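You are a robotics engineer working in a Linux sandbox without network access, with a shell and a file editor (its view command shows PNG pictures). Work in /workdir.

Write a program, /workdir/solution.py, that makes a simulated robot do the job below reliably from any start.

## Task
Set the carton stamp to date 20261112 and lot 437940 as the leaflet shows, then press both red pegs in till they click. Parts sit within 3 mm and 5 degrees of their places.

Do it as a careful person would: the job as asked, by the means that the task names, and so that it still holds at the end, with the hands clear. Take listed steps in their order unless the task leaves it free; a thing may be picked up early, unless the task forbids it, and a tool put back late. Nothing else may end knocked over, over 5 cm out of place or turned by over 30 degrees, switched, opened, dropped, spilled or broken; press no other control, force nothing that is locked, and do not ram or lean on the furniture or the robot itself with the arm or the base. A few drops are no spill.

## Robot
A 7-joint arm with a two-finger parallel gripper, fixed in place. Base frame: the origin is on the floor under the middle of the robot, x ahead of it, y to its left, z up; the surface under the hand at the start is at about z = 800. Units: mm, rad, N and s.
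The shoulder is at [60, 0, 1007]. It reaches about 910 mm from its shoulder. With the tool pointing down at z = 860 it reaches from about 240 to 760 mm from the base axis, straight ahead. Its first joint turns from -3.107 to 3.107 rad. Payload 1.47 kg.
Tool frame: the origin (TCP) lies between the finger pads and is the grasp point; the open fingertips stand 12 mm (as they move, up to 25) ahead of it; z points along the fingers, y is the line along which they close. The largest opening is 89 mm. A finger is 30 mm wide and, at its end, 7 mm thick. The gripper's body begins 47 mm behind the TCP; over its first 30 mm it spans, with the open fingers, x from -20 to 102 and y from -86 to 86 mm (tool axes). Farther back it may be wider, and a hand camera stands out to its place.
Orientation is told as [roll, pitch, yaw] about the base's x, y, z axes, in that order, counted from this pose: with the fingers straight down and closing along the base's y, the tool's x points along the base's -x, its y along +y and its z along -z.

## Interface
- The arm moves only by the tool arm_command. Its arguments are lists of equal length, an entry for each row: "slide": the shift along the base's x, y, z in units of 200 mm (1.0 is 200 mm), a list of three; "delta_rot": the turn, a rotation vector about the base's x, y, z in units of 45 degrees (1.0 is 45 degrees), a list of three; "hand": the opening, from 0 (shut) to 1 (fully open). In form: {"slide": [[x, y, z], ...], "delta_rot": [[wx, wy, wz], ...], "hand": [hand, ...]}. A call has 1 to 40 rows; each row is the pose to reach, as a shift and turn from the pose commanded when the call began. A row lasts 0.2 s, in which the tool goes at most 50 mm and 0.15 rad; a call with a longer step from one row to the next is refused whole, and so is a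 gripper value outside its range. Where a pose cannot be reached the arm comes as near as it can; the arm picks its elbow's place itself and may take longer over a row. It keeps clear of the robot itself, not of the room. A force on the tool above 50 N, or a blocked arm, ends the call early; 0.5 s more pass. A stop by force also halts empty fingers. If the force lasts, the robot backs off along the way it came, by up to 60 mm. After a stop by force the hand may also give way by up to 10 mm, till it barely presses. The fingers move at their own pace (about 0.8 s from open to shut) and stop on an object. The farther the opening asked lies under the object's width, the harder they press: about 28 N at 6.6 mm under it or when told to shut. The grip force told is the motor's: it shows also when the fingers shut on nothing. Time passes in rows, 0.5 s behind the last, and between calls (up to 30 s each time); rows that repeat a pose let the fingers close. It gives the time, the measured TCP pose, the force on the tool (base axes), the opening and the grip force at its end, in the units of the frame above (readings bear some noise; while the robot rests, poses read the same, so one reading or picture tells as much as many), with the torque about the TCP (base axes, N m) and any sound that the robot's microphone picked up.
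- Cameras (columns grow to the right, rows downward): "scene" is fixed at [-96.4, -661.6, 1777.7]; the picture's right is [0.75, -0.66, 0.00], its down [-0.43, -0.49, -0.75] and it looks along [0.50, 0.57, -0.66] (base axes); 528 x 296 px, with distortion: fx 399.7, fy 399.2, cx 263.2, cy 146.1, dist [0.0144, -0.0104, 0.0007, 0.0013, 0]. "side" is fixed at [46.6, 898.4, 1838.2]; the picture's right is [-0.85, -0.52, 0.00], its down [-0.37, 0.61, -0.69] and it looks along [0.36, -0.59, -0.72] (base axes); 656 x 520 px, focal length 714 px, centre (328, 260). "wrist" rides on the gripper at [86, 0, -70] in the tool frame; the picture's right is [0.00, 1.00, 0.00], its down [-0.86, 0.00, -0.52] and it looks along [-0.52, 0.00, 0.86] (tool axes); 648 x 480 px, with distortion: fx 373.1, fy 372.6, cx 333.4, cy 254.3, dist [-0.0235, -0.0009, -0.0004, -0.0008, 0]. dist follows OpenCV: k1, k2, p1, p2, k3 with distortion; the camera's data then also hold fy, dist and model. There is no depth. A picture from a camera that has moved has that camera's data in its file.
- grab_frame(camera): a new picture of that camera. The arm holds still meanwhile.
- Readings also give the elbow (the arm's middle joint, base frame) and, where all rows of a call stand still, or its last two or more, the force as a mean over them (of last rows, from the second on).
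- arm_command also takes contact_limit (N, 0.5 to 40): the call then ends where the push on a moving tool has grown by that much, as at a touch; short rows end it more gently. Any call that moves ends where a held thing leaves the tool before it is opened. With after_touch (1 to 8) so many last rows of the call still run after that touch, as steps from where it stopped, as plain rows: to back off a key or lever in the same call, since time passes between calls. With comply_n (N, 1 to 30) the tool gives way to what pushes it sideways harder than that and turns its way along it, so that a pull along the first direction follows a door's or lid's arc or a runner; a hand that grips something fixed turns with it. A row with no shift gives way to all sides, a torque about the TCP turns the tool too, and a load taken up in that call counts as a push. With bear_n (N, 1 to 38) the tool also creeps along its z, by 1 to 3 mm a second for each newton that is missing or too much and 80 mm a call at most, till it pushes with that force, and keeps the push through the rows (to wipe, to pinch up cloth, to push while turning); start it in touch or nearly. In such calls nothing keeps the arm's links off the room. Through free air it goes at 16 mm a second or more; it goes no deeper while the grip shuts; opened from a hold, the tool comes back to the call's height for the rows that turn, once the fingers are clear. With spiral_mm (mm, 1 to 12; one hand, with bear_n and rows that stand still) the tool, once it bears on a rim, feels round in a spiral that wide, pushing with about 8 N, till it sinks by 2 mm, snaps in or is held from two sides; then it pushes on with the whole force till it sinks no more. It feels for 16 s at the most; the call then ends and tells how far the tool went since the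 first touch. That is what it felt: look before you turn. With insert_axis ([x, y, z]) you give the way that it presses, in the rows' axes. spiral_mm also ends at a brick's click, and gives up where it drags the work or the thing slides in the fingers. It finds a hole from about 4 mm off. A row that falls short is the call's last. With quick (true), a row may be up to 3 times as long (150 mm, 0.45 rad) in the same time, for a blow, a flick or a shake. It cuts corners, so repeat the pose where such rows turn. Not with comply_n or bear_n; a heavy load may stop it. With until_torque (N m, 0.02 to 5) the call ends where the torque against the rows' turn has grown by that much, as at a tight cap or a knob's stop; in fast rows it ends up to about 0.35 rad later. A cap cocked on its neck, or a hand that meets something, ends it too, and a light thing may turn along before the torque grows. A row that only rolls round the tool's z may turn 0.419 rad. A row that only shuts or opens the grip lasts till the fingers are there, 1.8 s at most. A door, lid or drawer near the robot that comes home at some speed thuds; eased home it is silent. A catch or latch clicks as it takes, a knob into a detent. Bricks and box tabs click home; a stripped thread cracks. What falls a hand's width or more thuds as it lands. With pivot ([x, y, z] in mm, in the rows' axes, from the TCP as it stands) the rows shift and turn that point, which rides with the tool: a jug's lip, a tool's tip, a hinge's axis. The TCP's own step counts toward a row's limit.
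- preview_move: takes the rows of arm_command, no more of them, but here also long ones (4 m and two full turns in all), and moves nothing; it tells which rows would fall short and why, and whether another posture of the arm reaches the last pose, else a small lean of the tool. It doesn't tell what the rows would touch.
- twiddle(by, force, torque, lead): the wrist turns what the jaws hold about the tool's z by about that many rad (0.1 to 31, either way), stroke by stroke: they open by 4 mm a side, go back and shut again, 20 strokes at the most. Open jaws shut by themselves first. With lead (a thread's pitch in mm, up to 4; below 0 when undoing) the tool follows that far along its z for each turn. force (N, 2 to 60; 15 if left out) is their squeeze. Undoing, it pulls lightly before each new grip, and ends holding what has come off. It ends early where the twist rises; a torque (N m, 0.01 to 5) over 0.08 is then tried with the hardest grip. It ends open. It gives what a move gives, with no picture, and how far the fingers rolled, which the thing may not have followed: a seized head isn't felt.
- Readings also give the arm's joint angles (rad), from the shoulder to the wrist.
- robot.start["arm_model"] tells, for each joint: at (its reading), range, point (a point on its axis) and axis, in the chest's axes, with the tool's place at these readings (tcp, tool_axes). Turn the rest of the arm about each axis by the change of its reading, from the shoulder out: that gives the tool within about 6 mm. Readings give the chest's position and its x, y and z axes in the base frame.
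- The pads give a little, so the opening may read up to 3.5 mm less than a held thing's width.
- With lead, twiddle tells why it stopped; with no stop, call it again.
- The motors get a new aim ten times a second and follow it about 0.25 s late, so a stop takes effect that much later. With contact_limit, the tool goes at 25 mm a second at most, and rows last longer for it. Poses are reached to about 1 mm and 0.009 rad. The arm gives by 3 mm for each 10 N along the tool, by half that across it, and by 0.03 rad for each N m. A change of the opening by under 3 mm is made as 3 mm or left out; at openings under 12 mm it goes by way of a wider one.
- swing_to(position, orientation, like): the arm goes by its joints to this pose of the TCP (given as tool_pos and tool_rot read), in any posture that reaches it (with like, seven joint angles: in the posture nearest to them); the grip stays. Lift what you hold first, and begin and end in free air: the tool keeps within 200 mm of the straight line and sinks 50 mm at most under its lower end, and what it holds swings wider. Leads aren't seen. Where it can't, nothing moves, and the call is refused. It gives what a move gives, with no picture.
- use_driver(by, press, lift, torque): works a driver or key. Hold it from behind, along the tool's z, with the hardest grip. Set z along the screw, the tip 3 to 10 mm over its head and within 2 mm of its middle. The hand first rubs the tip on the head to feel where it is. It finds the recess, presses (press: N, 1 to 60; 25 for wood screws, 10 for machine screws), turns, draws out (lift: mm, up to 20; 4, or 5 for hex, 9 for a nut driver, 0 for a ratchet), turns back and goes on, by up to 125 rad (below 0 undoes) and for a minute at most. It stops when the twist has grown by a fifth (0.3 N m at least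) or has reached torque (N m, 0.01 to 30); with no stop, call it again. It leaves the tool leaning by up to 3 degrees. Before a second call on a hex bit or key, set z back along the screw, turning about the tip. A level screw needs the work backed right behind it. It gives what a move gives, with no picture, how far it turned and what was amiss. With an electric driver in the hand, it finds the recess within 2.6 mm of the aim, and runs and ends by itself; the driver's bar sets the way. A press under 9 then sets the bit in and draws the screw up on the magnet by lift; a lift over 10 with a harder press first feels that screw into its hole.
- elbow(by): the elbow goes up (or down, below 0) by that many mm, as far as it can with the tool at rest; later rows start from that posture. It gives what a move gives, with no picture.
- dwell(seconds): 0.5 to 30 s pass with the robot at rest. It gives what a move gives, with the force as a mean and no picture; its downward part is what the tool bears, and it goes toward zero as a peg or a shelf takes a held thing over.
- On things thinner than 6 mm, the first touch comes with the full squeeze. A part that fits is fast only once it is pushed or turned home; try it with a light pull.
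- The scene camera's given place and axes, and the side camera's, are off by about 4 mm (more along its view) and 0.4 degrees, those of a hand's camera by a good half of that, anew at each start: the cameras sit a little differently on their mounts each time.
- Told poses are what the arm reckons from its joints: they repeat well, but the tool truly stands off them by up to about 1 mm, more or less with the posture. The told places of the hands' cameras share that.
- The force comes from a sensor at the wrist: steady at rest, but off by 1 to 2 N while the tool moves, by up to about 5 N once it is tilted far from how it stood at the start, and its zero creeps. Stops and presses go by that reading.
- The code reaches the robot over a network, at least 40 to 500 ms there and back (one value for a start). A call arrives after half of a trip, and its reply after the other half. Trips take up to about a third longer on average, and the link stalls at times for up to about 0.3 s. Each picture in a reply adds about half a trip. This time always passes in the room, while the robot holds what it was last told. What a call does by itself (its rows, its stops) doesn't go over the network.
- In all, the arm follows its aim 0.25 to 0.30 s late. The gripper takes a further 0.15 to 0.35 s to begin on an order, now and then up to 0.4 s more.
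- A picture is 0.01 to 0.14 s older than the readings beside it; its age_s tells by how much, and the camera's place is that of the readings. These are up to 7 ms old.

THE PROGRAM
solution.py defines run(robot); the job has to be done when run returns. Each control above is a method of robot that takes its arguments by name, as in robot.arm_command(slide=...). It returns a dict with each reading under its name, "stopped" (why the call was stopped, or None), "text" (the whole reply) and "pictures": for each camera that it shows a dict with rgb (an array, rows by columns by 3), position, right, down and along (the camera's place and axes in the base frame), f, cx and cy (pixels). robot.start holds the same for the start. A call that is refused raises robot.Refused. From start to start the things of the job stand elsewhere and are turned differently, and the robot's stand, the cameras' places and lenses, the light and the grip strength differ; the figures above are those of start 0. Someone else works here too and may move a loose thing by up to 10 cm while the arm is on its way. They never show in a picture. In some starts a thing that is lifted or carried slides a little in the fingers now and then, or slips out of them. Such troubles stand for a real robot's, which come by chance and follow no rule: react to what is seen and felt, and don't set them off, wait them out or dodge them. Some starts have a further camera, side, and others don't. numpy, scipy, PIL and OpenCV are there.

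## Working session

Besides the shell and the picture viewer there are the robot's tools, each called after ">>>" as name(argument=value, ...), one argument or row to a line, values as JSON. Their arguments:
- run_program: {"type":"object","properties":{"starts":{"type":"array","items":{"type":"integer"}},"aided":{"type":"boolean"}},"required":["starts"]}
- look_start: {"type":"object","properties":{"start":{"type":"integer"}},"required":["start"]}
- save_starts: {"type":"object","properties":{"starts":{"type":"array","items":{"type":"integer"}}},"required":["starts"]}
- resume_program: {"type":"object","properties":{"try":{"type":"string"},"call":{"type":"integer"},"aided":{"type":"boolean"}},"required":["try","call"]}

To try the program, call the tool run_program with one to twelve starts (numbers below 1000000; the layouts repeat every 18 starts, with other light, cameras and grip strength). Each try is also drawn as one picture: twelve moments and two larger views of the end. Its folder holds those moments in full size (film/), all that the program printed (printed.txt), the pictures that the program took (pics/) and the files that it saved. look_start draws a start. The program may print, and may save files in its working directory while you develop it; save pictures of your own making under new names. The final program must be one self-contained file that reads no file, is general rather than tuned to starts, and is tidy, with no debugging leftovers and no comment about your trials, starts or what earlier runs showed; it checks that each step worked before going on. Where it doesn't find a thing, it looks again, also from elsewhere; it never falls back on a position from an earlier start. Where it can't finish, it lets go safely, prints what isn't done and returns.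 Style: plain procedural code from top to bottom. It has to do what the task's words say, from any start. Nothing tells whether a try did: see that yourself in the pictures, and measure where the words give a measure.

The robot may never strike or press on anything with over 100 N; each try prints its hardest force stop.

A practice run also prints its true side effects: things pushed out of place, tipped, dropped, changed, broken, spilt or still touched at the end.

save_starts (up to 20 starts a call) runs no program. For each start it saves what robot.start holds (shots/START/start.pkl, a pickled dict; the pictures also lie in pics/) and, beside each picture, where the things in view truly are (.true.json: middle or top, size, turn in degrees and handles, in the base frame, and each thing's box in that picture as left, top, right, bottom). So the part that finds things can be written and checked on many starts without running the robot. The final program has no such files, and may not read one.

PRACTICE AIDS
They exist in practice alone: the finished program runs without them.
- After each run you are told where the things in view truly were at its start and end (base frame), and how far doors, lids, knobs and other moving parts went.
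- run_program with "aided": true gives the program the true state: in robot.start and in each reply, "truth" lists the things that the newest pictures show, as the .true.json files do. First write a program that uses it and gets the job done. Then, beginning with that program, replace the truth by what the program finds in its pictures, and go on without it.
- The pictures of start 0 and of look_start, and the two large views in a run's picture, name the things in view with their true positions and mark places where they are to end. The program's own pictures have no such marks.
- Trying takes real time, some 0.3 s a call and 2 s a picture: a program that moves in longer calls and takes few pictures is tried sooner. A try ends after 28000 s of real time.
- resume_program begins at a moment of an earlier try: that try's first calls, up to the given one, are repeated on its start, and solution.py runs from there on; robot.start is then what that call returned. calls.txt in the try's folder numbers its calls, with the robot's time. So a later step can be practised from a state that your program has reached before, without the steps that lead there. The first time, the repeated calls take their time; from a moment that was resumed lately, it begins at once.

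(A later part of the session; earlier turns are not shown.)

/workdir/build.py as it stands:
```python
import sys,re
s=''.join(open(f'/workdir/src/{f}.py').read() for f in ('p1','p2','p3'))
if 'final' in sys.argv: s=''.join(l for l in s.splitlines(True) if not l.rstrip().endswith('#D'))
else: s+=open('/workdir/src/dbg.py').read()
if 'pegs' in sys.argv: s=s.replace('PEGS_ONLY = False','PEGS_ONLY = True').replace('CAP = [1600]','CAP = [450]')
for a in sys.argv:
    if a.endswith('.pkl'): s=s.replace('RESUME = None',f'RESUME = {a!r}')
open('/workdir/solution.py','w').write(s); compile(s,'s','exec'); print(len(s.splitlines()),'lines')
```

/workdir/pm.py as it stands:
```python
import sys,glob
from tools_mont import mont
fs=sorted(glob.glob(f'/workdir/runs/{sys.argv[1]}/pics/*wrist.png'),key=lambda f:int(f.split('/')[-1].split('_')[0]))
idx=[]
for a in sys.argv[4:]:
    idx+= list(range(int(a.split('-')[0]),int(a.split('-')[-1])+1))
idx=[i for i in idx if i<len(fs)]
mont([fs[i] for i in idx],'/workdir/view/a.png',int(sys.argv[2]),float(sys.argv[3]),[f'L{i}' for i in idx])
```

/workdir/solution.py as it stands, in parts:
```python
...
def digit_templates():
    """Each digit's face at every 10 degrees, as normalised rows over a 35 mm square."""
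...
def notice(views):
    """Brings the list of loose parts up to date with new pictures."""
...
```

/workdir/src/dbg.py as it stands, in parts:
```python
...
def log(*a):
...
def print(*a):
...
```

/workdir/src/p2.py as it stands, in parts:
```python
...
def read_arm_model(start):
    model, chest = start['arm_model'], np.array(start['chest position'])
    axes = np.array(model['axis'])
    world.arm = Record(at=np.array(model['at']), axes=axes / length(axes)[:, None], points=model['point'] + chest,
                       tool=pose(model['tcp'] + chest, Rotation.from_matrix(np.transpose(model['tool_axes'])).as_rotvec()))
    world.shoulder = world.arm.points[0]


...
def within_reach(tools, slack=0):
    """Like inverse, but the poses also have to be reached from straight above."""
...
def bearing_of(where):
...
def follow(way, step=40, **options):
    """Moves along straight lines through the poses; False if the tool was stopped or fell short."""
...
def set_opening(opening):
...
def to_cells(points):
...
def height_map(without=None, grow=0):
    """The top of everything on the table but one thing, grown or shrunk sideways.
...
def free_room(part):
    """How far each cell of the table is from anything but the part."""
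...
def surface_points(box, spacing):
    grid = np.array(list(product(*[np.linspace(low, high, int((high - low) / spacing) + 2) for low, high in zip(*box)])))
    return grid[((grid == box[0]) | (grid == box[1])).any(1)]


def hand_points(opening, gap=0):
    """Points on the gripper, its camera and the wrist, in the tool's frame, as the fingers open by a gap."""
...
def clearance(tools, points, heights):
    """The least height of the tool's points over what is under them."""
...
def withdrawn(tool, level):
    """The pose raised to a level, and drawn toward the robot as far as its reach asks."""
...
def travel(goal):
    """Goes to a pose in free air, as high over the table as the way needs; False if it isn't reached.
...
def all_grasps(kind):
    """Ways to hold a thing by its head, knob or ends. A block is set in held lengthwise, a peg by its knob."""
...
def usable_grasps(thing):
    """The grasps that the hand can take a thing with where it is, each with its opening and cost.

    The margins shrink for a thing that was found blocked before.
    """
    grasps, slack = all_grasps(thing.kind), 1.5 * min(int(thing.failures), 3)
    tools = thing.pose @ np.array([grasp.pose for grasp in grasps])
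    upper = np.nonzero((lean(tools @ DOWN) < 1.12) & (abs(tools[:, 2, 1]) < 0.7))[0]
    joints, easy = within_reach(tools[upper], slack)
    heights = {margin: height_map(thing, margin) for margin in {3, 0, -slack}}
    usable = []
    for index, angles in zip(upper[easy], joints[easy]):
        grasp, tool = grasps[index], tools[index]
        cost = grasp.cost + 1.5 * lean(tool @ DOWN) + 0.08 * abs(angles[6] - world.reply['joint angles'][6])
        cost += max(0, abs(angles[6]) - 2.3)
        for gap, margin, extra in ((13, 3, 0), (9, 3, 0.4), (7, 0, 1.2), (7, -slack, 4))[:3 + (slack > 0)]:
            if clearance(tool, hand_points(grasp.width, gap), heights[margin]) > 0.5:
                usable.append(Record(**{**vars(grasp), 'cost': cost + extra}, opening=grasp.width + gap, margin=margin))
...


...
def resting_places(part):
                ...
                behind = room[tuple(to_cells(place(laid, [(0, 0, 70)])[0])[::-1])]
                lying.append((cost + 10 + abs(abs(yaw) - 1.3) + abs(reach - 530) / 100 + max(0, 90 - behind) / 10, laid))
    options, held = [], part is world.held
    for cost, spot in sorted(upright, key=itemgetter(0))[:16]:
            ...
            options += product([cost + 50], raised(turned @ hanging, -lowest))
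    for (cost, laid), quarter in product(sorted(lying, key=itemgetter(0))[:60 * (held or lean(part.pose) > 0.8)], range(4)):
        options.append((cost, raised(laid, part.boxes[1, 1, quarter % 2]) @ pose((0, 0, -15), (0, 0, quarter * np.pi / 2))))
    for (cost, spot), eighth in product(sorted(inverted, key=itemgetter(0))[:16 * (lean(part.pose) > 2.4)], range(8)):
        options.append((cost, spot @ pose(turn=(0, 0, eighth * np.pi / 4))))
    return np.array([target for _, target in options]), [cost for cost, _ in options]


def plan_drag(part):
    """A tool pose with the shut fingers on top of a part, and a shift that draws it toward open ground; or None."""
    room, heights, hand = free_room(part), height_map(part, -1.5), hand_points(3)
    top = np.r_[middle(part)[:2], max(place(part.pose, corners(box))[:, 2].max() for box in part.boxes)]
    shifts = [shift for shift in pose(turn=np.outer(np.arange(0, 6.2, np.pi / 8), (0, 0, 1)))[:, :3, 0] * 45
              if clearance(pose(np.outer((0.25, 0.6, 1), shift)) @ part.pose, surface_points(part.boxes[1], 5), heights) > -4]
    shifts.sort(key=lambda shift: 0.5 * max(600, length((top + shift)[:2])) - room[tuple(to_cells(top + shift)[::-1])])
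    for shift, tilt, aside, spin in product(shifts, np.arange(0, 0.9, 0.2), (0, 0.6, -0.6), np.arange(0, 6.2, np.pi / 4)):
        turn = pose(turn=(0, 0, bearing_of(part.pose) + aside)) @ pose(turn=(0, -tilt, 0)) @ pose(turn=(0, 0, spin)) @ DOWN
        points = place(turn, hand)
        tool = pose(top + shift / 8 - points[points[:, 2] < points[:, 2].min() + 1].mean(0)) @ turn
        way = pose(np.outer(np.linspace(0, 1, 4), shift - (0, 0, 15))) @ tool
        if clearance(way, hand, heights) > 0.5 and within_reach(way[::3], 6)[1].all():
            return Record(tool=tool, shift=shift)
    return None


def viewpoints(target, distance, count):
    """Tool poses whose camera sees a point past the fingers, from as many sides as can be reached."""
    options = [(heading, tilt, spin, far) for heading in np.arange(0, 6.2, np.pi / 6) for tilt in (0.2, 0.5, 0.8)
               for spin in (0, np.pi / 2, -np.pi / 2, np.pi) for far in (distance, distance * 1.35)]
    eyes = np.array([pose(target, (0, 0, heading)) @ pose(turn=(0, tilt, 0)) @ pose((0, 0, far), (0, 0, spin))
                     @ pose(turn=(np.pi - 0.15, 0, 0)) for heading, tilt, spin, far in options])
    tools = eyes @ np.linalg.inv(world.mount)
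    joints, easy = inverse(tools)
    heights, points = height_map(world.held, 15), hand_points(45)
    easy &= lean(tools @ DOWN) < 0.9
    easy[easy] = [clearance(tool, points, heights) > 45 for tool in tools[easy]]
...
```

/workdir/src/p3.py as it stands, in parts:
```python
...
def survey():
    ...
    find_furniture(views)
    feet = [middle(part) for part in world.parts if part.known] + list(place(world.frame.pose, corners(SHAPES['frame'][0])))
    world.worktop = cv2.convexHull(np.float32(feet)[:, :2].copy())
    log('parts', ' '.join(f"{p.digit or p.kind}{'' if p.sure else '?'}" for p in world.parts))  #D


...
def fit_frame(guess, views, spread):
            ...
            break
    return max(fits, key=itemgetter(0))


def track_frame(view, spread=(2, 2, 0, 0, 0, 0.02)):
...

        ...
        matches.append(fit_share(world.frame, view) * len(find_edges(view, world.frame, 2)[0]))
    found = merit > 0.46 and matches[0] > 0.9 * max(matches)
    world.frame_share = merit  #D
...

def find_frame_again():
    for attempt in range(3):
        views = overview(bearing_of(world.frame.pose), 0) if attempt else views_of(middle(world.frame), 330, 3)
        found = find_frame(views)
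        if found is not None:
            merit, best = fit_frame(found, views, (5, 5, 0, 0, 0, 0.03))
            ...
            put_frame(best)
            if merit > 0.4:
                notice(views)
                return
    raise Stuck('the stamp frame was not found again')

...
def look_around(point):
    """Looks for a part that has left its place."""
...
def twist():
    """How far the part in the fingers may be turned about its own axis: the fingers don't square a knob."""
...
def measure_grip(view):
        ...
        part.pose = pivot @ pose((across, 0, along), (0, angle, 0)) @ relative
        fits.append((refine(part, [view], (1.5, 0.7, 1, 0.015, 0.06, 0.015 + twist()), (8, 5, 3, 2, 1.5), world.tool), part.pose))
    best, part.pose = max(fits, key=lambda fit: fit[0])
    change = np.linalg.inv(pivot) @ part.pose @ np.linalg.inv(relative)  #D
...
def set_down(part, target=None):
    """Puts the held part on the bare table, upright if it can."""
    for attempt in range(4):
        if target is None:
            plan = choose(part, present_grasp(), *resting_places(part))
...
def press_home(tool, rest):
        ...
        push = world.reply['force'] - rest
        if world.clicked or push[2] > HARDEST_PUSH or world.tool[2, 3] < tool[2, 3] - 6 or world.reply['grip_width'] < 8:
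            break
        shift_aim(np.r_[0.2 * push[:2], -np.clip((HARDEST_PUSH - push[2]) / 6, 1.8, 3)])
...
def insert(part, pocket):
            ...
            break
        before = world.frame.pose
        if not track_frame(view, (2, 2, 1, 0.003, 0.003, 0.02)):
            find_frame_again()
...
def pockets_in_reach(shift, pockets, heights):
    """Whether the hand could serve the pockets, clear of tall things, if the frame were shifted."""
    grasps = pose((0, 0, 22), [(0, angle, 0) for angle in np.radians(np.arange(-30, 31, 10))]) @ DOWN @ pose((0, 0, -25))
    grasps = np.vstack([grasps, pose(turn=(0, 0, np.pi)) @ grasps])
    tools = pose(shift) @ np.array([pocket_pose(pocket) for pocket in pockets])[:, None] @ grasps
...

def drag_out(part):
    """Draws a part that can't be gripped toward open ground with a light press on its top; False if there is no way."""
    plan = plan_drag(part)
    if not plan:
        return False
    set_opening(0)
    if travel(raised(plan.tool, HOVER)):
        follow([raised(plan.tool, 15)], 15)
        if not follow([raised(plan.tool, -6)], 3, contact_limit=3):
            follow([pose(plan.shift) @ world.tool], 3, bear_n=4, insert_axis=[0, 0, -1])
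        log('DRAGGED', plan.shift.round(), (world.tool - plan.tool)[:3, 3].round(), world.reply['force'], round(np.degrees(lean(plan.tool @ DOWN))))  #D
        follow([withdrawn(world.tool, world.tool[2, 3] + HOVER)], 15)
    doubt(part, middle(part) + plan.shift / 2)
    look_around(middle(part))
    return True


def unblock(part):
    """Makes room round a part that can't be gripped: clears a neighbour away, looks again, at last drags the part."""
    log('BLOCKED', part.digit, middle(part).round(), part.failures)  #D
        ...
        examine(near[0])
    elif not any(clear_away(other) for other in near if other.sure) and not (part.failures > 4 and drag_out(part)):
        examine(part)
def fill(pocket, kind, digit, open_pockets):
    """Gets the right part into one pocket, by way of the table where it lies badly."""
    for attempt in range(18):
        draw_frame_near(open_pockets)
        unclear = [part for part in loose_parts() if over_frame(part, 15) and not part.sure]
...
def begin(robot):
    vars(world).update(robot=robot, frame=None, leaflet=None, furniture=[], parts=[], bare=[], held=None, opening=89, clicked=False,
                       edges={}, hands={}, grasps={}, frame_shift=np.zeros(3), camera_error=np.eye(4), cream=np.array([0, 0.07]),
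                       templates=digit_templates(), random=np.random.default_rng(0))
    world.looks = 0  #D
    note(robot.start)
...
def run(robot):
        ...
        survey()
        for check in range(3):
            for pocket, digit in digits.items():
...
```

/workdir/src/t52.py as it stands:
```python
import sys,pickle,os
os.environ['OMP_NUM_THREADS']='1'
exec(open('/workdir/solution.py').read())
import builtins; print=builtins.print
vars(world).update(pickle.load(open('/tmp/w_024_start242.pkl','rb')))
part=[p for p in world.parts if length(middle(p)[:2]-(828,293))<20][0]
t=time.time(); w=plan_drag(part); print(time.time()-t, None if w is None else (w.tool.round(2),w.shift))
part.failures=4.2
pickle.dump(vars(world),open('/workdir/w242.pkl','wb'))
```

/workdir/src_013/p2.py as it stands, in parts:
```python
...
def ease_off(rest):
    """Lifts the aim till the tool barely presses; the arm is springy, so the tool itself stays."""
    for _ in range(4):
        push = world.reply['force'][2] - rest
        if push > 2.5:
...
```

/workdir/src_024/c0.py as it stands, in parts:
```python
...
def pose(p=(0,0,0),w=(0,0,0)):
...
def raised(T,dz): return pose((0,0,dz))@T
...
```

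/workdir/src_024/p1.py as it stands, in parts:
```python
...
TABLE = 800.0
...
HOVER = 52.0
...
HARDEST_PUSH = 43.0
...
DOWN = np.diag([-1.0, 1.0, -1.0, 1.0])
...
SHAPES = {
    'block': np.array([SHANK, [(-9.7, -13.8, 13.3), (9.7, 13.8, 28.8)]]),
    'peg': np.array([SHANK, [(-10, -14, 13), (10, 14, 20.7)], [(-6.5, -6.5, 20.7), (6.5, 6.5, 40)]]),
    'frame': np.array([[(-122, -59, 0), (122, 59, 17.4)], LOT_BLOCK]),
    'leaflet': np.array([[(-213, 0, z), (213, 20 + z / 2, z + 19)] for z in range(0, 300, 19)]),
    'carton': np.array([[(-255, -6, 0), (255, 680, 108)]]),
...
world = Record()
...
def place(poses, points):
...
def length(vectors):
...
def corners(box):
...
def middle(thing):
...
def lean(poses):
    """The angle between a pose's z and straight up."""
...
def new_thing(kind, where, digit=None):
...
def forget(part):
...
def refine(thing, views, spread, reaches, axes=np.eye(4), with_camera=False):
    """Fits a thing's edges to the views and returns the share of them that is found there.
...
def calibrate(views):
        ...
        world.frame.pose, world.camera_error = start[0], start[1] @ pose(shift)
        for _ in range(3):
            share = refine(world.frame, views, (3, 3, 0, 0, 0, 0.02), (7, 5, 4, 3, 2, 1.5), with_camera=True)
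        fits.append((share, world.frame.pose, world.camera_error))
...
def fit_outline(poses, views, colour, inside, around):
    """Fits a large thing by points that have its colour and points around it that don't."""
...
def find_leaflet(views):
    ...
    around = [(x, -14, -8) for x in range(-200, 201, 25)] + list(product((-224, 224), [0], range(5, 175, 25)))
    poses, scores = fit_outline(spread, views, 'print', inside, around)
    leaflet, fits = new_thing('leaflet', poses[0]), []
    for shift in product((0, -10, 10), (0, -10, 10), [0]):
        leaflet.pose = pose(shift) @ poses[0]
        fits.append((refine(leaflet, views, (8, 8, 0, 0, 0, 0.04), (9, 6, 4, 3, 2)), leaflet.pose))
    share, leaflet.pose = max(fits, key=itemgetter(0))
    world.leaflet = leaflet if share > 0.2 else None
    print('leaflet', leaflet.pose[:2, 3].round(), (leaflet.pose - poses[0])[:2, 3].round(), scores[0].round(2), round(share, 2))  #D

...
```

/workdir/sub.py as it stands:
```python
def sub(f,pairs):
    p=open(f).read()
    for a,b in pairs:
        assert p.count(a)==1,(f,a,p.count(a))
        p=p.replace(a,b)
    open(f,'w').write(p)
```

View /workdir/view/a.png

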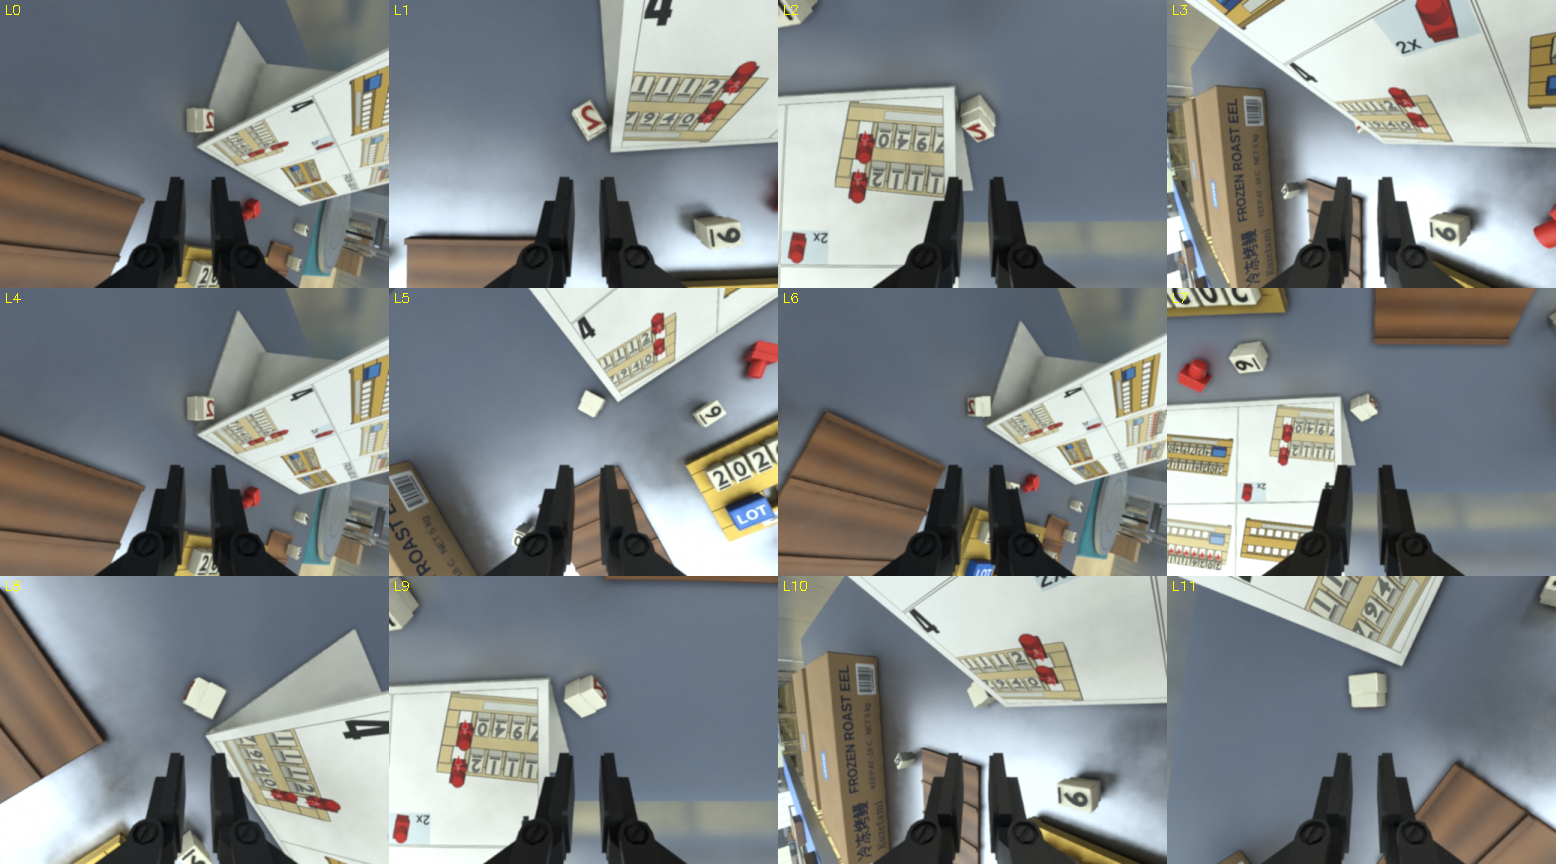

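```bash
cd /workdir && python3 - <<'E'
s=open('src/p2.py').read()
a=s.index('def plan_drag'); b=s.index('def viewpoints')
s=s[:a]+'''def plan_drag(part):
    """A pose of the shut fingers behind a part, else on its top, and a shift that draws it to open ground; or None."""
    room, around, others, hand = free_room(part), height_map(), height_map(part, -1.5), hand_points(3)
    top = max(place(part.pose, corners(box))[:, 2].max() for box in part.boxes)
    turns, options = [], []
    for tilt, aside, spin in product(np.arange(0, 0.9, 0.2), (0, 0.6, -0.6), np.arange(0, 6.2, np.pi / 4)):
        turn = pose(turn=(0, 0, bearing_of(part.pose) + aside)) @ pose(turn=(0, -tilt, 0)) @ pose(turn=(0, 0, spin)) @ DOWN
        points = place(turn, hand)
        turns.append(pose(-points[points[:, 2] < points[:, 2].min() + 1].mean(0)) @ turn)
    for ahead in pose(turn=np.outer(np.arange(0, 6.2, np.pi / 8), (0, 0, 1)))[:, :3, 0]:
        goal = middle(part) + 40 * ahead
        if clearance(pose(np.outer((10, 25, 40), ahead)) @ part.pose, surface_points(part.boxes[1], 5), others) > -4:
            for turn, (back, level) in product(turns, ((26, TABLE + 6), (34, TABLE + 6), (42, TABLE + 6), (-5, top + 2))):
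                cost = 0.5 * max(600, length(goal[:2])) - min(60, room[tuple(to_cells(goal)[::-1])])
                cost += 10 * lean(turn @ DOWN) + 20 * abs(turn[:3, 0] @ ahead) + 100 * (back < 0)
                options.append(Record(cost=cost, tool=pose(np.r_[(middle(part) - back * ahead)[:2], level]) @ turn,
                                      shift=max(40, back + 25) * ahead))
    options.sort(key=attrgetter('cost'))
    for plan in options:
        way = pose(np.outer(np.linspace(0, 1, 5), plan.shift)) @ plan.tool
        clear = clearance(plan.tool, hand, around) > 0.5 and clearance(way, hand, others) > 0.5
        if clear and within_reach(way[::4], 6)[1].all():
            return plan
    return None


'''+s[b:]
s=s.replace("grasps, slack = all_grasps(thing.kind), 1.5 * min(int(thing.failures), 3)","grasps, slack = all_grasps(thing.kind), 3 * (thing.failures >= 1)")
open('src/p2.py','w').write(s)
s=open('src/p3.py').read()
a=s.index('def drag_out'); b=s.index('def unblock')
s=s[:a]+'''def drag_out(part):
    """Draws a part that can't be gripped toward open ground with the shut fingers; False if there is no way."""
    plan = plan_drag(part)
    if not plan:
        return False
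    set_opening(0)
    if travel(raised(plan.tool, HOVER)):
        follow([raised(plan.tool, 30)], 15)
        behind = follow([raised(plan.tool, -4)], 3, contact_limit=3)
        options = dict(contact_limit=10) if behind else dict(bear_n=4, insert_axis=[0, 0, -1])
        follow([pose(plan.shift) @ world.tool], 3, **options)
        log('DRAGGED', behind, plan.shift.round(), (world.tool - plan.tool)[:3, 3].round(), world.reply['force'], round(np.degrees(lean(plan.tool @ DOWN))))  #D
        follow([withdrawn(world.tool, world.tool[2, 3] + HOVER)], 15)
    forget(part)
    look_around(middle(part))
    return True


'''+s[b:]
s=s.replace('part.failures > 4 and','part.failures > 2 and')
s=s.replace("follow([raised(plan.tool, -4)], 3, contact_limit=3)","follow([plan.tool], 3, contact_limit=3)")
open('src/p3.py','w').write(s)
s=open('src/p2.py').read()
s=s.replace("(-5, top + 2))","(-5, top - 4))").replace("clear = clearance(plan.tool, hand, around) > 0.5 and clearance(way, hand, others) > 0.5","clear = clearance(way, hand, others) > 0.5 and (plan.on_top or clearance(plan.tool, hand, around) > 0.5)").replace("shift=max(40, back + 25) * ahead))","shift=max(40, back + 25) * ahead, on_top=back < 0))")
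open('src/p2.py','w').write(s)
E
python3 build.py; python3 src/t52.py; python3 build.py /workdir/w242.pkl
```

```text
1834 lines
2.6027884483337402 (array([[-2.9000e-01, -8.0000e-01,  5.3000e-01,  8.2241e+02],
       [-8.7000e-01,  4.5000e-01,  2.0000e-01,  3.0174e+02],
       [-4.0000e-01, -4.0000e-01, -8.3000e-01,  8.5459e+02],
       [ 0.0000e+00,  0.0000e+00,  0.0000e+00,  1.0000e+00]]), array([-28.28427125,  28.28427125,   0.        ]))
1834 lines
```

>>> resume_program(
  try="024_start242",
  call=228,
)

```text
start 242: the program ran to its end; ended at 1212 s after 460 calls; force stops 0; side effects: none; picture: runs/026_start242/film.png
truly, at the start (base frame, mm): brass stamp frame middle [628.0, 114.0, 817.0], turned -89.0 degrees; number two type block middle [597.0, 543.0, 815.0], turned -161.0 degrees; number zero type block middle [691.0, 508.0, 815.0], turned 44.0 degrees; number two type block middle [364.0, 236.0, 815.0], turned 24.0 degrees; number six type block middle [772.0, 51.0, 815.0], turned -180.0 degrees; number one type block middle [532.0, 110.0, 815.0], turned 85.0 degrees; number one type block middle [683.0, 277.0, 815.0], turned 94.0 degrees; number one type block middle [727.0, 236.0, 815.0], turned -104.0 degrees; number two type block middle [501.0, 294.0, 815.0], turned -50.0 degrees; number four type block middle [462.0, -50.0, 815.0], turned -175.0 degrees; number three type block middle [502.0, 394.0, 810.0], turned -147.0 degrees; number seven type block middle [434.0, 23.0, 815.0], turned -48.0 degrees; number nine type block middle [732.0, 185.0, 815.0], turned -173.0 degrees; number four type block middle [773.0, -168.0, 815.0], turned -11.0 degrees; number zero type block middle [460.0, 432.0, 815.0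], turned 134.0 degrees; red locking peg middle [413.0, 152.0, 810.0], turned -179.0 degrees
truly, at the end (base frame, mm): brass stamp frame middle [628.0, 114.0, 817.0], turned -89.0 degrees; number two type block middle [660.0, 42.0, 820.0], turned -89.0 degrees; number zero type block middle [604.0, 42.0, 820.0], turned -89.0 degrees; number two type block middle [658.0, 163.0, 820.0], turned -89.0 degrees; number six type block middle [658.0, 139.0, 820.0], turned -89.0 degrees; number one type block middle [659.0, 115.0, 820.0], turned -89.0 degrees; number one type block middle [660.0, 67.0, 820.0], turned -90.0 degrees; number one type block middle [660.0, 91.0, 820.0], turned -89.0 degrees; number two type block middle [657.0, 210.0, 820.0], turned -89.0 degrees; number four type block middle [602.0, 162.0, 820.0], turned -89.0 degrees; number three type block middle [602.0, 137.0, 820.0], turned -89.0 degrees; number seven type block middle [603.0, 113.0, 820.0], turned -89.0 degrees; number nine type block middle [603.0, 90.0, 820.0], turned -89.0 degrees; number four type block middle [604.0, 65.0, 820.0], turned -89.0 degrees; number zero type block middle [658.0, 187.0, 820.0], turned -89.0 degrees; red locking peg middle [605.0, 18.0, 825.0], turned -89.0 degrees
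The stamp is set to date 20261112 and lot 437940, and both pegs have clicked.
```

```bash
cd /workdir && N=30 ./sm.sh 026 242; grep -n "bad width" -B4 -A6 runs/024_start244/trace.txt | cut -c1-150; grep -n "frame lost" -B3 -A2 runs/024_start235/trace.txt | cut -c1-150
```

```text
== 242  in:9 bear:3 wiggle:0 spiral:0
387s L71 examine block None [828. 294. 815.]
400s L75 identify block None [0.66 0.65 0.65 0.53 0.51 0.5 ] 96 [828.2 293.2 815.1] [-0.02 0.01 -1. ]
400s L75 BLOCKED None [828. 293. 815.] 4.3
422s L75 SHORT None [ 0.6 0.4 -19.3] [0.3, 0.0, -0.5] [0.475, 1.084, -0.077, 0.995, 0.028, 0.463, 2.43
422s L75 DRAGGED False [-15. 37. 0.] [-15. 38. -16.] [0.3, 0.0, -0.5] 34
433s L78 examine block None [826. 308. 814.]
446s L82 identify block None [0.71 0.48 0.47 0.47 0.46 0.43] 16 [827.7 295.6 815.6] [-0. 0.03 -1. ]
446s L82 BLOCKED None [828. 296. 816.] 0.1
446s L82 examine block None [828. 296. 816.]
463s L86 identify block None [0.61 0.6 0.6 0.59 0.59 0.47] 96 [828.6 295.5 815.1] [ 0.01 0.03 -1. ]
463s L86 BLOCKED None [829. 295. 815.] 1.2000000000000002
490s L86 SHORT None [ 0.2 -0.5 -8.5] [-0.1, -0.3, -0.8] [0.543, 1.026, -0.049, 1.065, -0.911, 0.627, -2.5
490s L86 DRAGGED False [-28. 28. 0.] [-28. 28. -5.] [-0.1, -0.3, -0.8] 46
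502s L89 examine block 9 [733. 183. 814.]
514s L93 examine block None [816. 311. 814.]
532s L97 identify block None [0.51 0.5 0.38 0.13 0.13 0.03] 96 [816. 311.7 809.3] [-1. 0.02 0.02]
532s L97 BLOCKED None [816. 312. 809.] 0.1
532s L97 examine block None [816. 312. 809.]
554s L101 identify block None [0.63 0.63 0.62 0.41 0.41 0.39] 96 [815.5 311.8 809.4] [-1. 0.01 0.01]
554s L101 BLOCKED None [815. 312. 809.] 1.2000000000000002
575s L101 DRAGGED True [-55. -23. 0.] [-55. -22. 0.] [0.1, -0.2, -0.6] 46
586s L104 examine block None [777. 279. 814.]
598s L108 identify block 2 [0.65 0.65 0.65 0.64 0.43 0.42] 96 [775. 280.4 809.3] [-1. 0.03 0. ]
598s L108 BLOCKED 2 [775. 280. 809.] 0.1
609s L109 take 9 0.78 False [-0.7 -0.4 0. ] [731. 183. 814.] lean 0 open 41
609s L109 examine block 9 [731. 183. 814.]
624s L113 BLOCKED 2 [775. 280. 809.] 1.2000000000000002
651s L116 BLOCKED 2 [775. 280. 809.] 2.3000000000000003
664s L116 DRAGGED True [-42. -42. 0.] [-41. -41. -0.] [0.6, 0.2, -0.3] 23
676s L119 examine block None [735. 250. 814.]
118-482s L69 frame (-25.5, 5) 0.78 [0.  0.6 0.2]
119-489s L69 in block [ 0.2  0.3 18.6] [ 0.3 -0.4 -0.4] [-1.0, -1.0, 2.4] lean 0 27.9 []
120-492s L70 sits 0.89 [ 0.4  0.2 -0.2] 1.0
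121-495s L71 take 4 0.74 True [0.1 0.  0. ] [ 667. -403.  814.] lean 11 open 32
122:501s L71 bad width 0.0
123-516s L74 gone block None [ 665. -402.  817.] [0. 0. 0.]
124-526s L75 take 4 0.87 True [-0.1 -0.   0. ] [ 607. -391.  815.] lean 1 open 41
125-534s L76 gripped 0.64 [0. 0. 0.] [ 0.2  0.4 -0. ] [ 0.4 -0.  -0.2] [-0.2  0.3  0.4] 27.9
126-542s L77 grip 0.6 0.64 0.2 [ 0. -0.  0.]
127-542s L77 frame (-25.5, 6) 0.79 [-1.   0.5 -0.1]
128-549s L77 in block [ 0.5  0.6 18.6] [ 0.2 -0.  -0.3] [-0.6, -0.3, 1.4] lean 0 27.9 []
22-85s L16 wiggle [ 0.3  0.  10.2] [-7.2, 0.0, 11.7]
23-87s L16 wiggle [ 0.3 -0.1  1.6] [-4.7, 1.8, 5.5]
24-88s L16 ease [635.7, -81.7, 847.7] [0.3, 0.6, 0.4]
25:91s L17 frame lost 0.59 [151.  86. 143.  53. 158.  30. 174.  13. 141.]
26-101s L20 find_frame [672.  11.] 6.76 3
27-101s L20 refound 0.79 [0.5 0.3]
```

```bash
cd /workdir && python3 src/t22.py '024*' | tail -15; python3 pm.py 024_start235 3 0.7 16 17 18
```

```text
024* block 132 direct 105 bear 29 spiral 0
  sits [-0.04  0.12 -0.12] [0.25 0.19 0.3 ]
   direct first [ 0.02  0.21 -0.09] [0.4  0.28 0.65] last [ 0.02  0.21 -0.09] [0.4  0.28 0.65]
   hit first [0.   0.26 9.66] [0.37 0.24 0.65] last [0.04 0.18 2.9 ] [0.38 0.27 4.6 ]
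024* peg 18 direct 0 bear 18 spiral 0
  sits [ 0.05  0.35 -0.2 ] [0.1  0.19 0.12]
   hit first [-0.11  0.25 10.14] [0.38 0.32 1.1 ] last [-0.02  0.37  8.38] [0.4  0.45 2.35]
```

View /workdir/view/a.png

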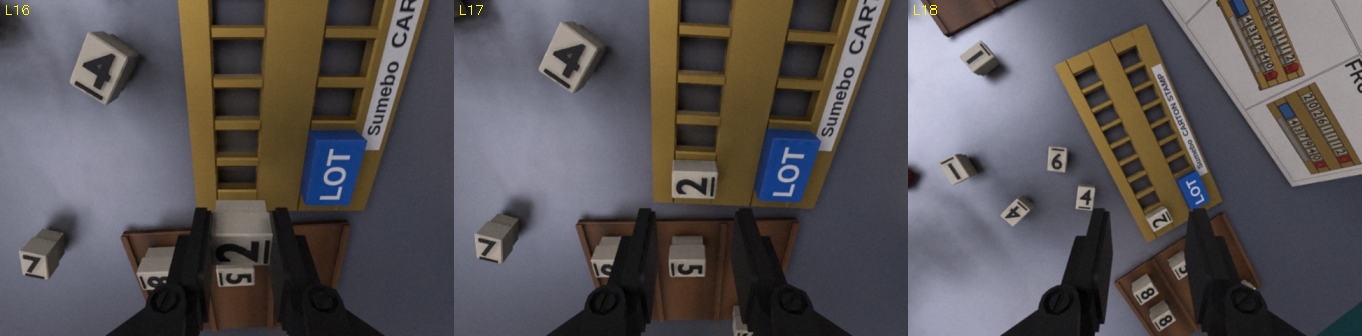

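```bash
cd /workdir && grep -H "frame lost" runs/02[2346]*/trace.txt | cut -c6-130; python3 - <<'E'
import glob,re,numpy as np
v=[float(m) for f in glob.glob('/workdir/runs/024*/trace.txt') for m in re.findall(r'frame \(.*?\) (-?[\d.]+) ',open(f).read())]
print(len(v),np.percentile(v,[0,1,5,25,50]), sum(x<0 for x in v))
E
sed -n '/676s/,$p' runs/026_start242/trace.txt | head -30 | cut -c1-130
```

```text
022_start191/trace.txt:182s L34 frame lost 0.69 [0.7  0.41 0.5  0.45 0.53 0.35 0.7  0.44 0.8 ]
022_start191/trace.txt:223s L42 frame lost 0.61 [0.62 0.42 0.47 0.41 0.46 0.35 0.52 0.42 0.72]
022_start210/trace.txt:82s L17 frame lost 0.17 [0.21 0.16 0.15 0.16 0.17 0.14 0.16 0.12 0.17]
022_start210/trace.txt:82s L17 frame lost 0.14 [0.18 0.14 0.12 0.16 0.19 0.15 0.14 0.15 0.1 ]
022_start210/trace.txt:82s L17 frame lost 0.18 [0.22 0.19 0.13 0.15 0.12 0.16 0.12 0.13 0.11]
022_start210/trace.txt:126s L23 frame lost 0.45 [0.49 0.3  0.34 0.31 0.33 0.26 0.3  0.23 0.25]
022_start210/trace.txt:126s L23 frame lost 0.14 [0.17 0.17 0.1  0.18 0.11 0.18 0.11 0.15 0.11]
024_start235/trace.txt:91s L17 frame lost 0.59 [151.  86. 143.  53. 158.  30. 174.  13. 141.]
024_start245/trace.txt:64s L14 frame lost 0.23 [43. 41. 38. 33. 41. 23. 46. 14. 47.]
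024_start246/trace.txt:69s L14 frame lost 0.07 [16. 18. 18. 14. 20.  6. 17.  3. 16.]
024_start246/trace.txt:113s L20 frame lost 0.16 [70. 69. 69. 56. 68. 54. 70. 52. 69.]
024_start246/trace.txt:113s L20 frame lost 0.19 [ 93.  85.  86.  71.  86.  58. 101.  49.  93.]
024_start247/trace.txt:70s L14 frame lost 0.19 [29. 33. 22. 28. 17. 33. 15. 30.  9.]
151 [0.64 0.69 0.72 0.78 0.8 ] 0
676s L119 new block [735. 250. 814.] 315 1.0
676s L119 examine block None [735. 250. 814.]
691s L123 identify block 2 [0.63 0.62 0.61 0.36 0.35 0.33] 96 [733.8 252.2 809.3] [-1.    0.01 -0.  ]
704s L124 take 2 0.76 True [ 0.2 -1.2  0. ] [734. 251. 809.] lean 11 open 43
712s L125 gripped 0.44 [0. 0. 0.] [ 0.8 -0.1  0.2] [-0.5  0.1 -0. ] [-0.   0.1  0.2] 30.0
719s L126 grip 0.58 0.44 0.2 [-0.  0. -0.]
723s L126 SHORT stopped in row 7: the force on the tool changed by as much as was asked; the commanded pose now lies on the row's 
723s L126 down [ 0.   0.9 -0.3] [0.3, 0.6, 0.1] lean 10 90
729s L127 take 2 0.55 True [ 1.9 -0.3  0. ] [442. 350. 810.] lean 50 open 41
737s L128 gripped 0.65 [0. 0. 0.] [0.2 0.6 0.3] [-0.1 -0.3 -0.1] [ 0.1 -0.1 -0.1] 28.0
745s L129 grip 0.62 0.65 0.2 [-0.  0. -0.]
749s L129 SHORT stopped in row 7: the force on the tool changed by as much as was asked; the commanded pose now lies on the row's 
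749s L129 down [-0.   0.7 -0.6] [0.0, 0.6, -0.1] lean 40 0
756s L130 take 2 0.79 True [-0.5  1.1  0. ] [410. 322. 815.] lean 0 open 41
762s L131 gripped 0.55 [0. 0. 0.] [-0.1  0.6  0. ] [-0.7 -0.3  0. ] [ 0.   0.  -0.4] 28.0
769s L132 grip 0.47 0.55 0.2 [-0. -0.  0.]
769s L132 frame (30.5, 7) 0.8 [-1.   1.3 -0.7]
774s L132 in block [-0.1  0.2 17.7] [-0.1  0.4  1. ] [-1.3, 0.6, 3.9] lean 0 28.0 []
775s L132 ease [660.0, 38.5, 845.4] [1.2, 1.2, 1.7]
778s L133 sits 0.88 [ 0.2 -0.1  0.1] 1.3
782s L134 take 4 0.74 True [-0.1 -0.   0. ] [462. -51. 814.] lean 0 open 41
789s L135 gripped 0.59 [0. 0. 0.] [ 0.2  0.6 -0. ] [ 0.3  0.2 -0.3] [-0.1 -0.1  0. ] 28.0
795s L136 grip 0.7 0.59 0.0 [-0. -0.  0.]
795s L136 frame (-25.5, 2) 0.72 [-0.3 -0.3 -0.4]
801s L136 in block [-0.2  0.  18.2] [-0.1  0.1 -0.1] [0.4, -0.7, 2.9] lean 0 28.0 []
802s L136 ease [601.5, 156.5, 844.4] [3.2, 1.3, -0.4]
803s L136 ease [601.7, 156.5, 844.4] [1.0, 0.4, 0.2]
806s L137 sits 0.74 [-0.1 -0.  -0.4] 0.5
812s L138 take 3 0.67 True [ 0.5 -0.   0. ] [503. 394. 810.] lean 1 open 41
819s L139 gripped 0.57 [0. 0. 0.] [0.4 0.6 0. ] [-0.3  0.5  0.2] [-0.5 -0.5 -0.3] 28.0
```

```bash
cd /workdir && python3 - <<'E'
from sub import sub
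sub('src/p3.py',[
("    found = merit > 0.46 and matches[0] > 0.9 * max(matches)","    found = merit > 0.46 * world.strictness and matches[0] > 0.9 * world.strictness * max(matches)"),
('''def find_frame_again():
    for attempt in range(3):
''','''def find_frame_again():
    """Looks for the frame from farther off; if it hasn't moved after all, it is tracked less strictly for a while."""
    before = world.frame.pose
    for attempt in range(3):
'''),
('''            if merit > 0.4:
                notice(views)
''','''            if merit > 0.4:
                world.strictness = 0.85 * world.strictness if length((best - before)[:2, 3]) < 3 else 1
                notice(views)
'''),
('''    for attempt in range(18):
''','''    world.strictness = 1
    for _ in range(24):
'''),
("        before = world.frame.pose\n        if not track_frame","        before = world.frame.pose  #D\n        if not track_frame"),
("max(fits, key=lambda fit: fit[0])","max(fits, key=itemgetter(0))"),
('''    vars(world).update(robot=robot, frame=None, leaflet=None, furniture=[], parts=[], bare=[], held=None, opening=89, clicked=False,
                       edges={}, hands={}, grasps={}, frame_shift=np.zeros(3), camera_error=np.eye(4), cream=np.array([0, 0.07]),
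                       templates=digit_templates(), random=np.random.default_rng(0))
''','''    vars(world).update(robot=robot, held=None, opening=89, clicked=False,
                       frame=None, frame_shift=np.zeros(3), strictness=1, leaflet=None, furniture=[], parts=[], bare=[],
                       camera_error=np.eye(4), cream=np.array([0, 0.07]),
                       edges={}, hands={}, grasps={}, templates=digit_templates(), random=np.random.default_rng(0))
'''),
])
E
cat > lint.py <<'E'
import ast,sys
src=open('/workdir/solution.py').read(); t=ast.parse(src)
import builtins
loads={n.id for n in ast.walk(t) if isinstance(n,ast.Name) and isinstance(n.ctx,ast.Load)}
top=set()
for n in t.body:
    if isinstance(n,(ast.FunctionDef,ast.ClassDef)): top.add(n.name)
    elif isinstance(n,ast.Assign): top|={x.id for k in n.targets for x in ast.walk(k) if isinstance(x,ast.Name)}
    elif isinstance(n,(ast.Import,ast.ImportFrom)): top|={a.asname or a.name for a in n.names}
print('unused top',top-loads-{'run'})
for f in t.body:
    if isinstance(f,ast.FunctionDef):
        st={n.id for n in ast.walk(f) if isinstance(n,ast.Name) and isinstance(n.ctx,ast.Store)}|{a.arg for n in ast.walk(f) if isinstance(n,ast.arguments) for a in n.args+([n.kwarg] if n.kwarg else [])}|{n.name for n in ast.walk(f) if isinstance(n,(ast.FunctionDef,ast.ExceptHandler)) and n is not f and n.name}
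        ld={n.id for n in ast.walk(f) if isinstance(n,ast.Name) and isinstance(n.ctx,ast.Load)}
        if st-ld-{'_'}: print(f.name,'unused',st-ld-{'_'})
        u=ld-st-top-set(dir(builtins))
        if u: print(f.name,'UNDEFINED',u)
        if st&top: print(f.name,'shadows',st&top)
for i,l in enumerate(src.splitlines(),1):
    if len(l)>120: print(i,len(l),l.strip()[:70])
E
python3 build.py final; python3 lint.py
```

```text
1739 lines
unused top set()
find_leaflet unused {'scores'}
set_down unused {'attempt'}
draw_frame_near unused {'attempt'}
run unused {'attempt', 'check'}
764 123 tool=pose(model['tcp'] + chest, Rotation.from_matrix(np.transpose(mode
903 121 grid = np.array(list(product(*[np.linspace(low, high, int((high - low)
1086 121 lying.append((cost + 10 + abs(abs(yaw) - 1.3) + abs(reach - 530) / 100
1095 124 for (cost, laid), quarter in product(sorted(lying, key=itemgetter(0))[
1096 124 options.append((cost, raised(laid, part.boxes[1, 1, quarter % 2]) @ po
1108 123 turn = pose(turn=(0, 0, bearing_of(part.pose) + aside)) @ pose(turn=(0
1114 122 for turn, (back, level) in product(turns, ((26, TABLE + 6), (34, TABLE
1195 124 feet = [middle(part) for part in world.parts if part.known] + list(pla
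1399 130 fits.append((refine(part, [view], (1.5, 0.7, 1, 0.015, 0.06, 0.015 + t
1469 121 if world.clicked or push[2] > HARDEST_PUSH or world.tool[2, 3] < tool[
1558 121 grasps = pose((0, 0, 22), [(0, angle, 0) for angle in np.radians(np.ar
```

```bash
cd /workdir && python3 - <<'E'
from sub import sub
sub('src/p1.py',[
("""    poses, scores = fit_outline(spread, views, 'print', inside, around)
    leaflet, fits = new_thing('leaflet', poses[0]), []
    for shift in product((0, -10, 10), (0, -10, 10), [0]):
        leaflet.pose = pose(shift) @ poses[0]
""","""    rough = fit_outline(spread, views, 'print', inside, around)[0][0]
    leaflet, fits = new_thing('leaflet', rough), []
    for shift in product((0, -10, 10), (0, -10, 10), [0]):
        leaflet.pose = pose(shift) @ rough
"""),
("(leaflet.pose - poses[0])[:2, 3].round(), scores[0].round(2), round","(leaflet.pose - rough)[:2, 3].round(), round"),
])
sub('src/p2.py',[
("""    axes = np.array(model['axis'])
    world.arm = Record(at=np.array(model['at']), axes=axes / length(axes)[:, None], points=model['point'] + chest,
                       tool=pose(model['tcp'] + chest, Rotation.from_matrix(np.transpose(model['tool_axes'])).as_rotvec()))
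""","""    axes, turn = np.array(model['axis']), Rotation.from_matrix(np.transpose(model['tool_axes']))
    world.arm = Record(at=np.array(model['at']), axes=axes / length(axes)[:, None], points=model['point'] + chest,
                       tool=pose(model['tcp'] + chest, turn.as_rotvec()))
"""),
("""    grid = np.array(list(product(*[np.linspace(low, high, int((high - low) / spacing) + 2) for low, high in zip(*box)])))
""","""    steps = [np.linspace(low, high, int((high - low) / spacing) + 2) for low, high in zip(*box)]
    grid = np.array(list(product(*steps)))
"""),
("""                lying.append((cost + 10 + abs(abs(yaw) - 1.3) + abs(reach - 530) / 100 + max(0, 90 - behind) / 10, laid))
""","""                extra = abs(abs(yaw) - 1.3) + abs(reach - 530) / 100 + max(0, 90 - behind) / 10
                lying.append((cost + 10 + extra, laid))
"""),
("""    for (cost, laid), quarter in product(sorted(lying, key=itemgetter(0))[:60 * (held or lean(part.pose) > 0.8)], range(4)):
        options.append((cost, raised(laid, part.boxes[1, 1, quarter % 2]) @ pose((0, 0, -15), (0, 0, quarter * np.pi / 2))))
    for (cost, spot), eighth in product(sorted(inverted, key=itemgetter(0))[:16 * (lean(part.pose) > 2.4)], range(8)):
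        options.append((cost, spot @ pose(turn=(0, 0, eighth * np.pi / 4))))
""","""    if held or lean(part.pose) > 0.8:
        for (cost, laid), quarter in product(sorted(lying, key=itemgetter(0))[:60], range(4)):
            rolled = pose((0, 0, -15), (0, 0, quarter * np.pi / 2))
            options.append((cost, raised(laid, part.boxes[1, 1, quarter % 2]) @ rolled))
    if lean(part.pose) > 2.4:
        for (cost, spot), eighth in product(sorted(inverted, key=itemgetter(0))[:16], range(8)):
            options.append((cost, spot @ pose(turn=(0, 0, eighth * np.pi / 4))))
"""),
("""    turns, options = [], []
""","""    holds = [(26, TABLE + 6), (34, TABLE + 6), (42, TABLE + 6), (-5, top - 4)]
    turns, options = [], []
"""),
("""        turn = pose(turn=(0, 0, bearing_of(part.pose) + aside)) @ pose(turn=(0, -tilt, 0)) @ pose(turn=(0, 0, spin)) @ DOWN
""","""        turn = pose(turn=Rotation.from_euler('ZYZ', (bearing_of(part.pose) + aside, -tilt, spin)).as_rotvec()) @ DOWN
"""),
("product(turns, ((26, TABLE + 6), (34, TABLE + 6), (42, TABLE + 6), (-5, top - 4))):","product(turns, holds):"),
])
sub('src/p3.py',[
("""    feet = [middle(part) for part in world.parts if part.known] + list(place(world.frame.pose, corners(SHAPES['frame'][0])))
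""","""    feet = [middle(part) for part in world.parts if part.known]
    feet += list(place(world.frame.pose, corners(SHAPES['frame'][0])))
"""),
("""        fits.append((refine(part, [view], (1.5, 0.7, 1, 0.015, 0.06, 0.015 + twist()), (8, 5, 3, 2, 1.5), world.tool), part.pose))
""","""        fit = refine(part, [view], (1.5, 0.7, 1, 0.015, 0.06, 0.015 + twist()), (8, 5, 3, 2, 1.5), world.tool)
        fits.append((fit, part.pose))
"""),
("""        if world.clicked or push[2] > HARDEST_PUSH or world.tool[2, 3] < tool[2, 3] - 6 or world.reply['grip_width'] < 8:
""","""        slipped = world.tool[2, 3] < tool[2, 3] - 6 or world.reply['grip_width'] < 8
        if world.clicked or slipped or push[2] > HARDEST_PUSH:
"""),
("""    grasps = pose((0, 0, 22), [(0, angle, 0) for angle in np.radians(np.arange(-30, 31, 10))]) @ DOWN @ pose((0, 0, -25))
""","""    grasps = pose((0, 0, 22), np.outer(np.radians(np.arange(-30, 31, 10)), (0, 1, 0))) @ DOWN @ pose((0, 0, -25))
"""),
("""    for attempt in range(4):
        if target is None:""","""    for _ in range(4):
        if target is None:"""),
("""    for attempt in range(4):
        heights = height_map(world.frame)""","""    for _ in range(4):
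        heights = height_map(world.frame)"""),
("        for check in range(3):","        for _ in range(3):"),
("""        for attempt in range(3):
            if length(world.frame_shift)""","""        for _ in range(3):
            if length(world.frame_shift)"""),
])
E
python3 build.py final; python3 lint.py; python3 build.py; python3 src/t52.py
```

```text
1748 lines
unused top set()
1848 lines
2.197216033935547 (array([[-2.9000e-01, -8.0000e-01,  5.3000e-01,  8.2241e+02],
       [-8.7000e-01,  4.5000e-01,  2.0000e-01,  3.0174e+02],
       [-4.0000e-01, -4.0000e-01, -8.3000e-01,  8.5459e+02],
       [ 0.0000e+00,  0.0000e+00,  0.0000e+00,  1.0000e+00]]), array([-28.28427125,  28.28427125,   0.        ]))
```

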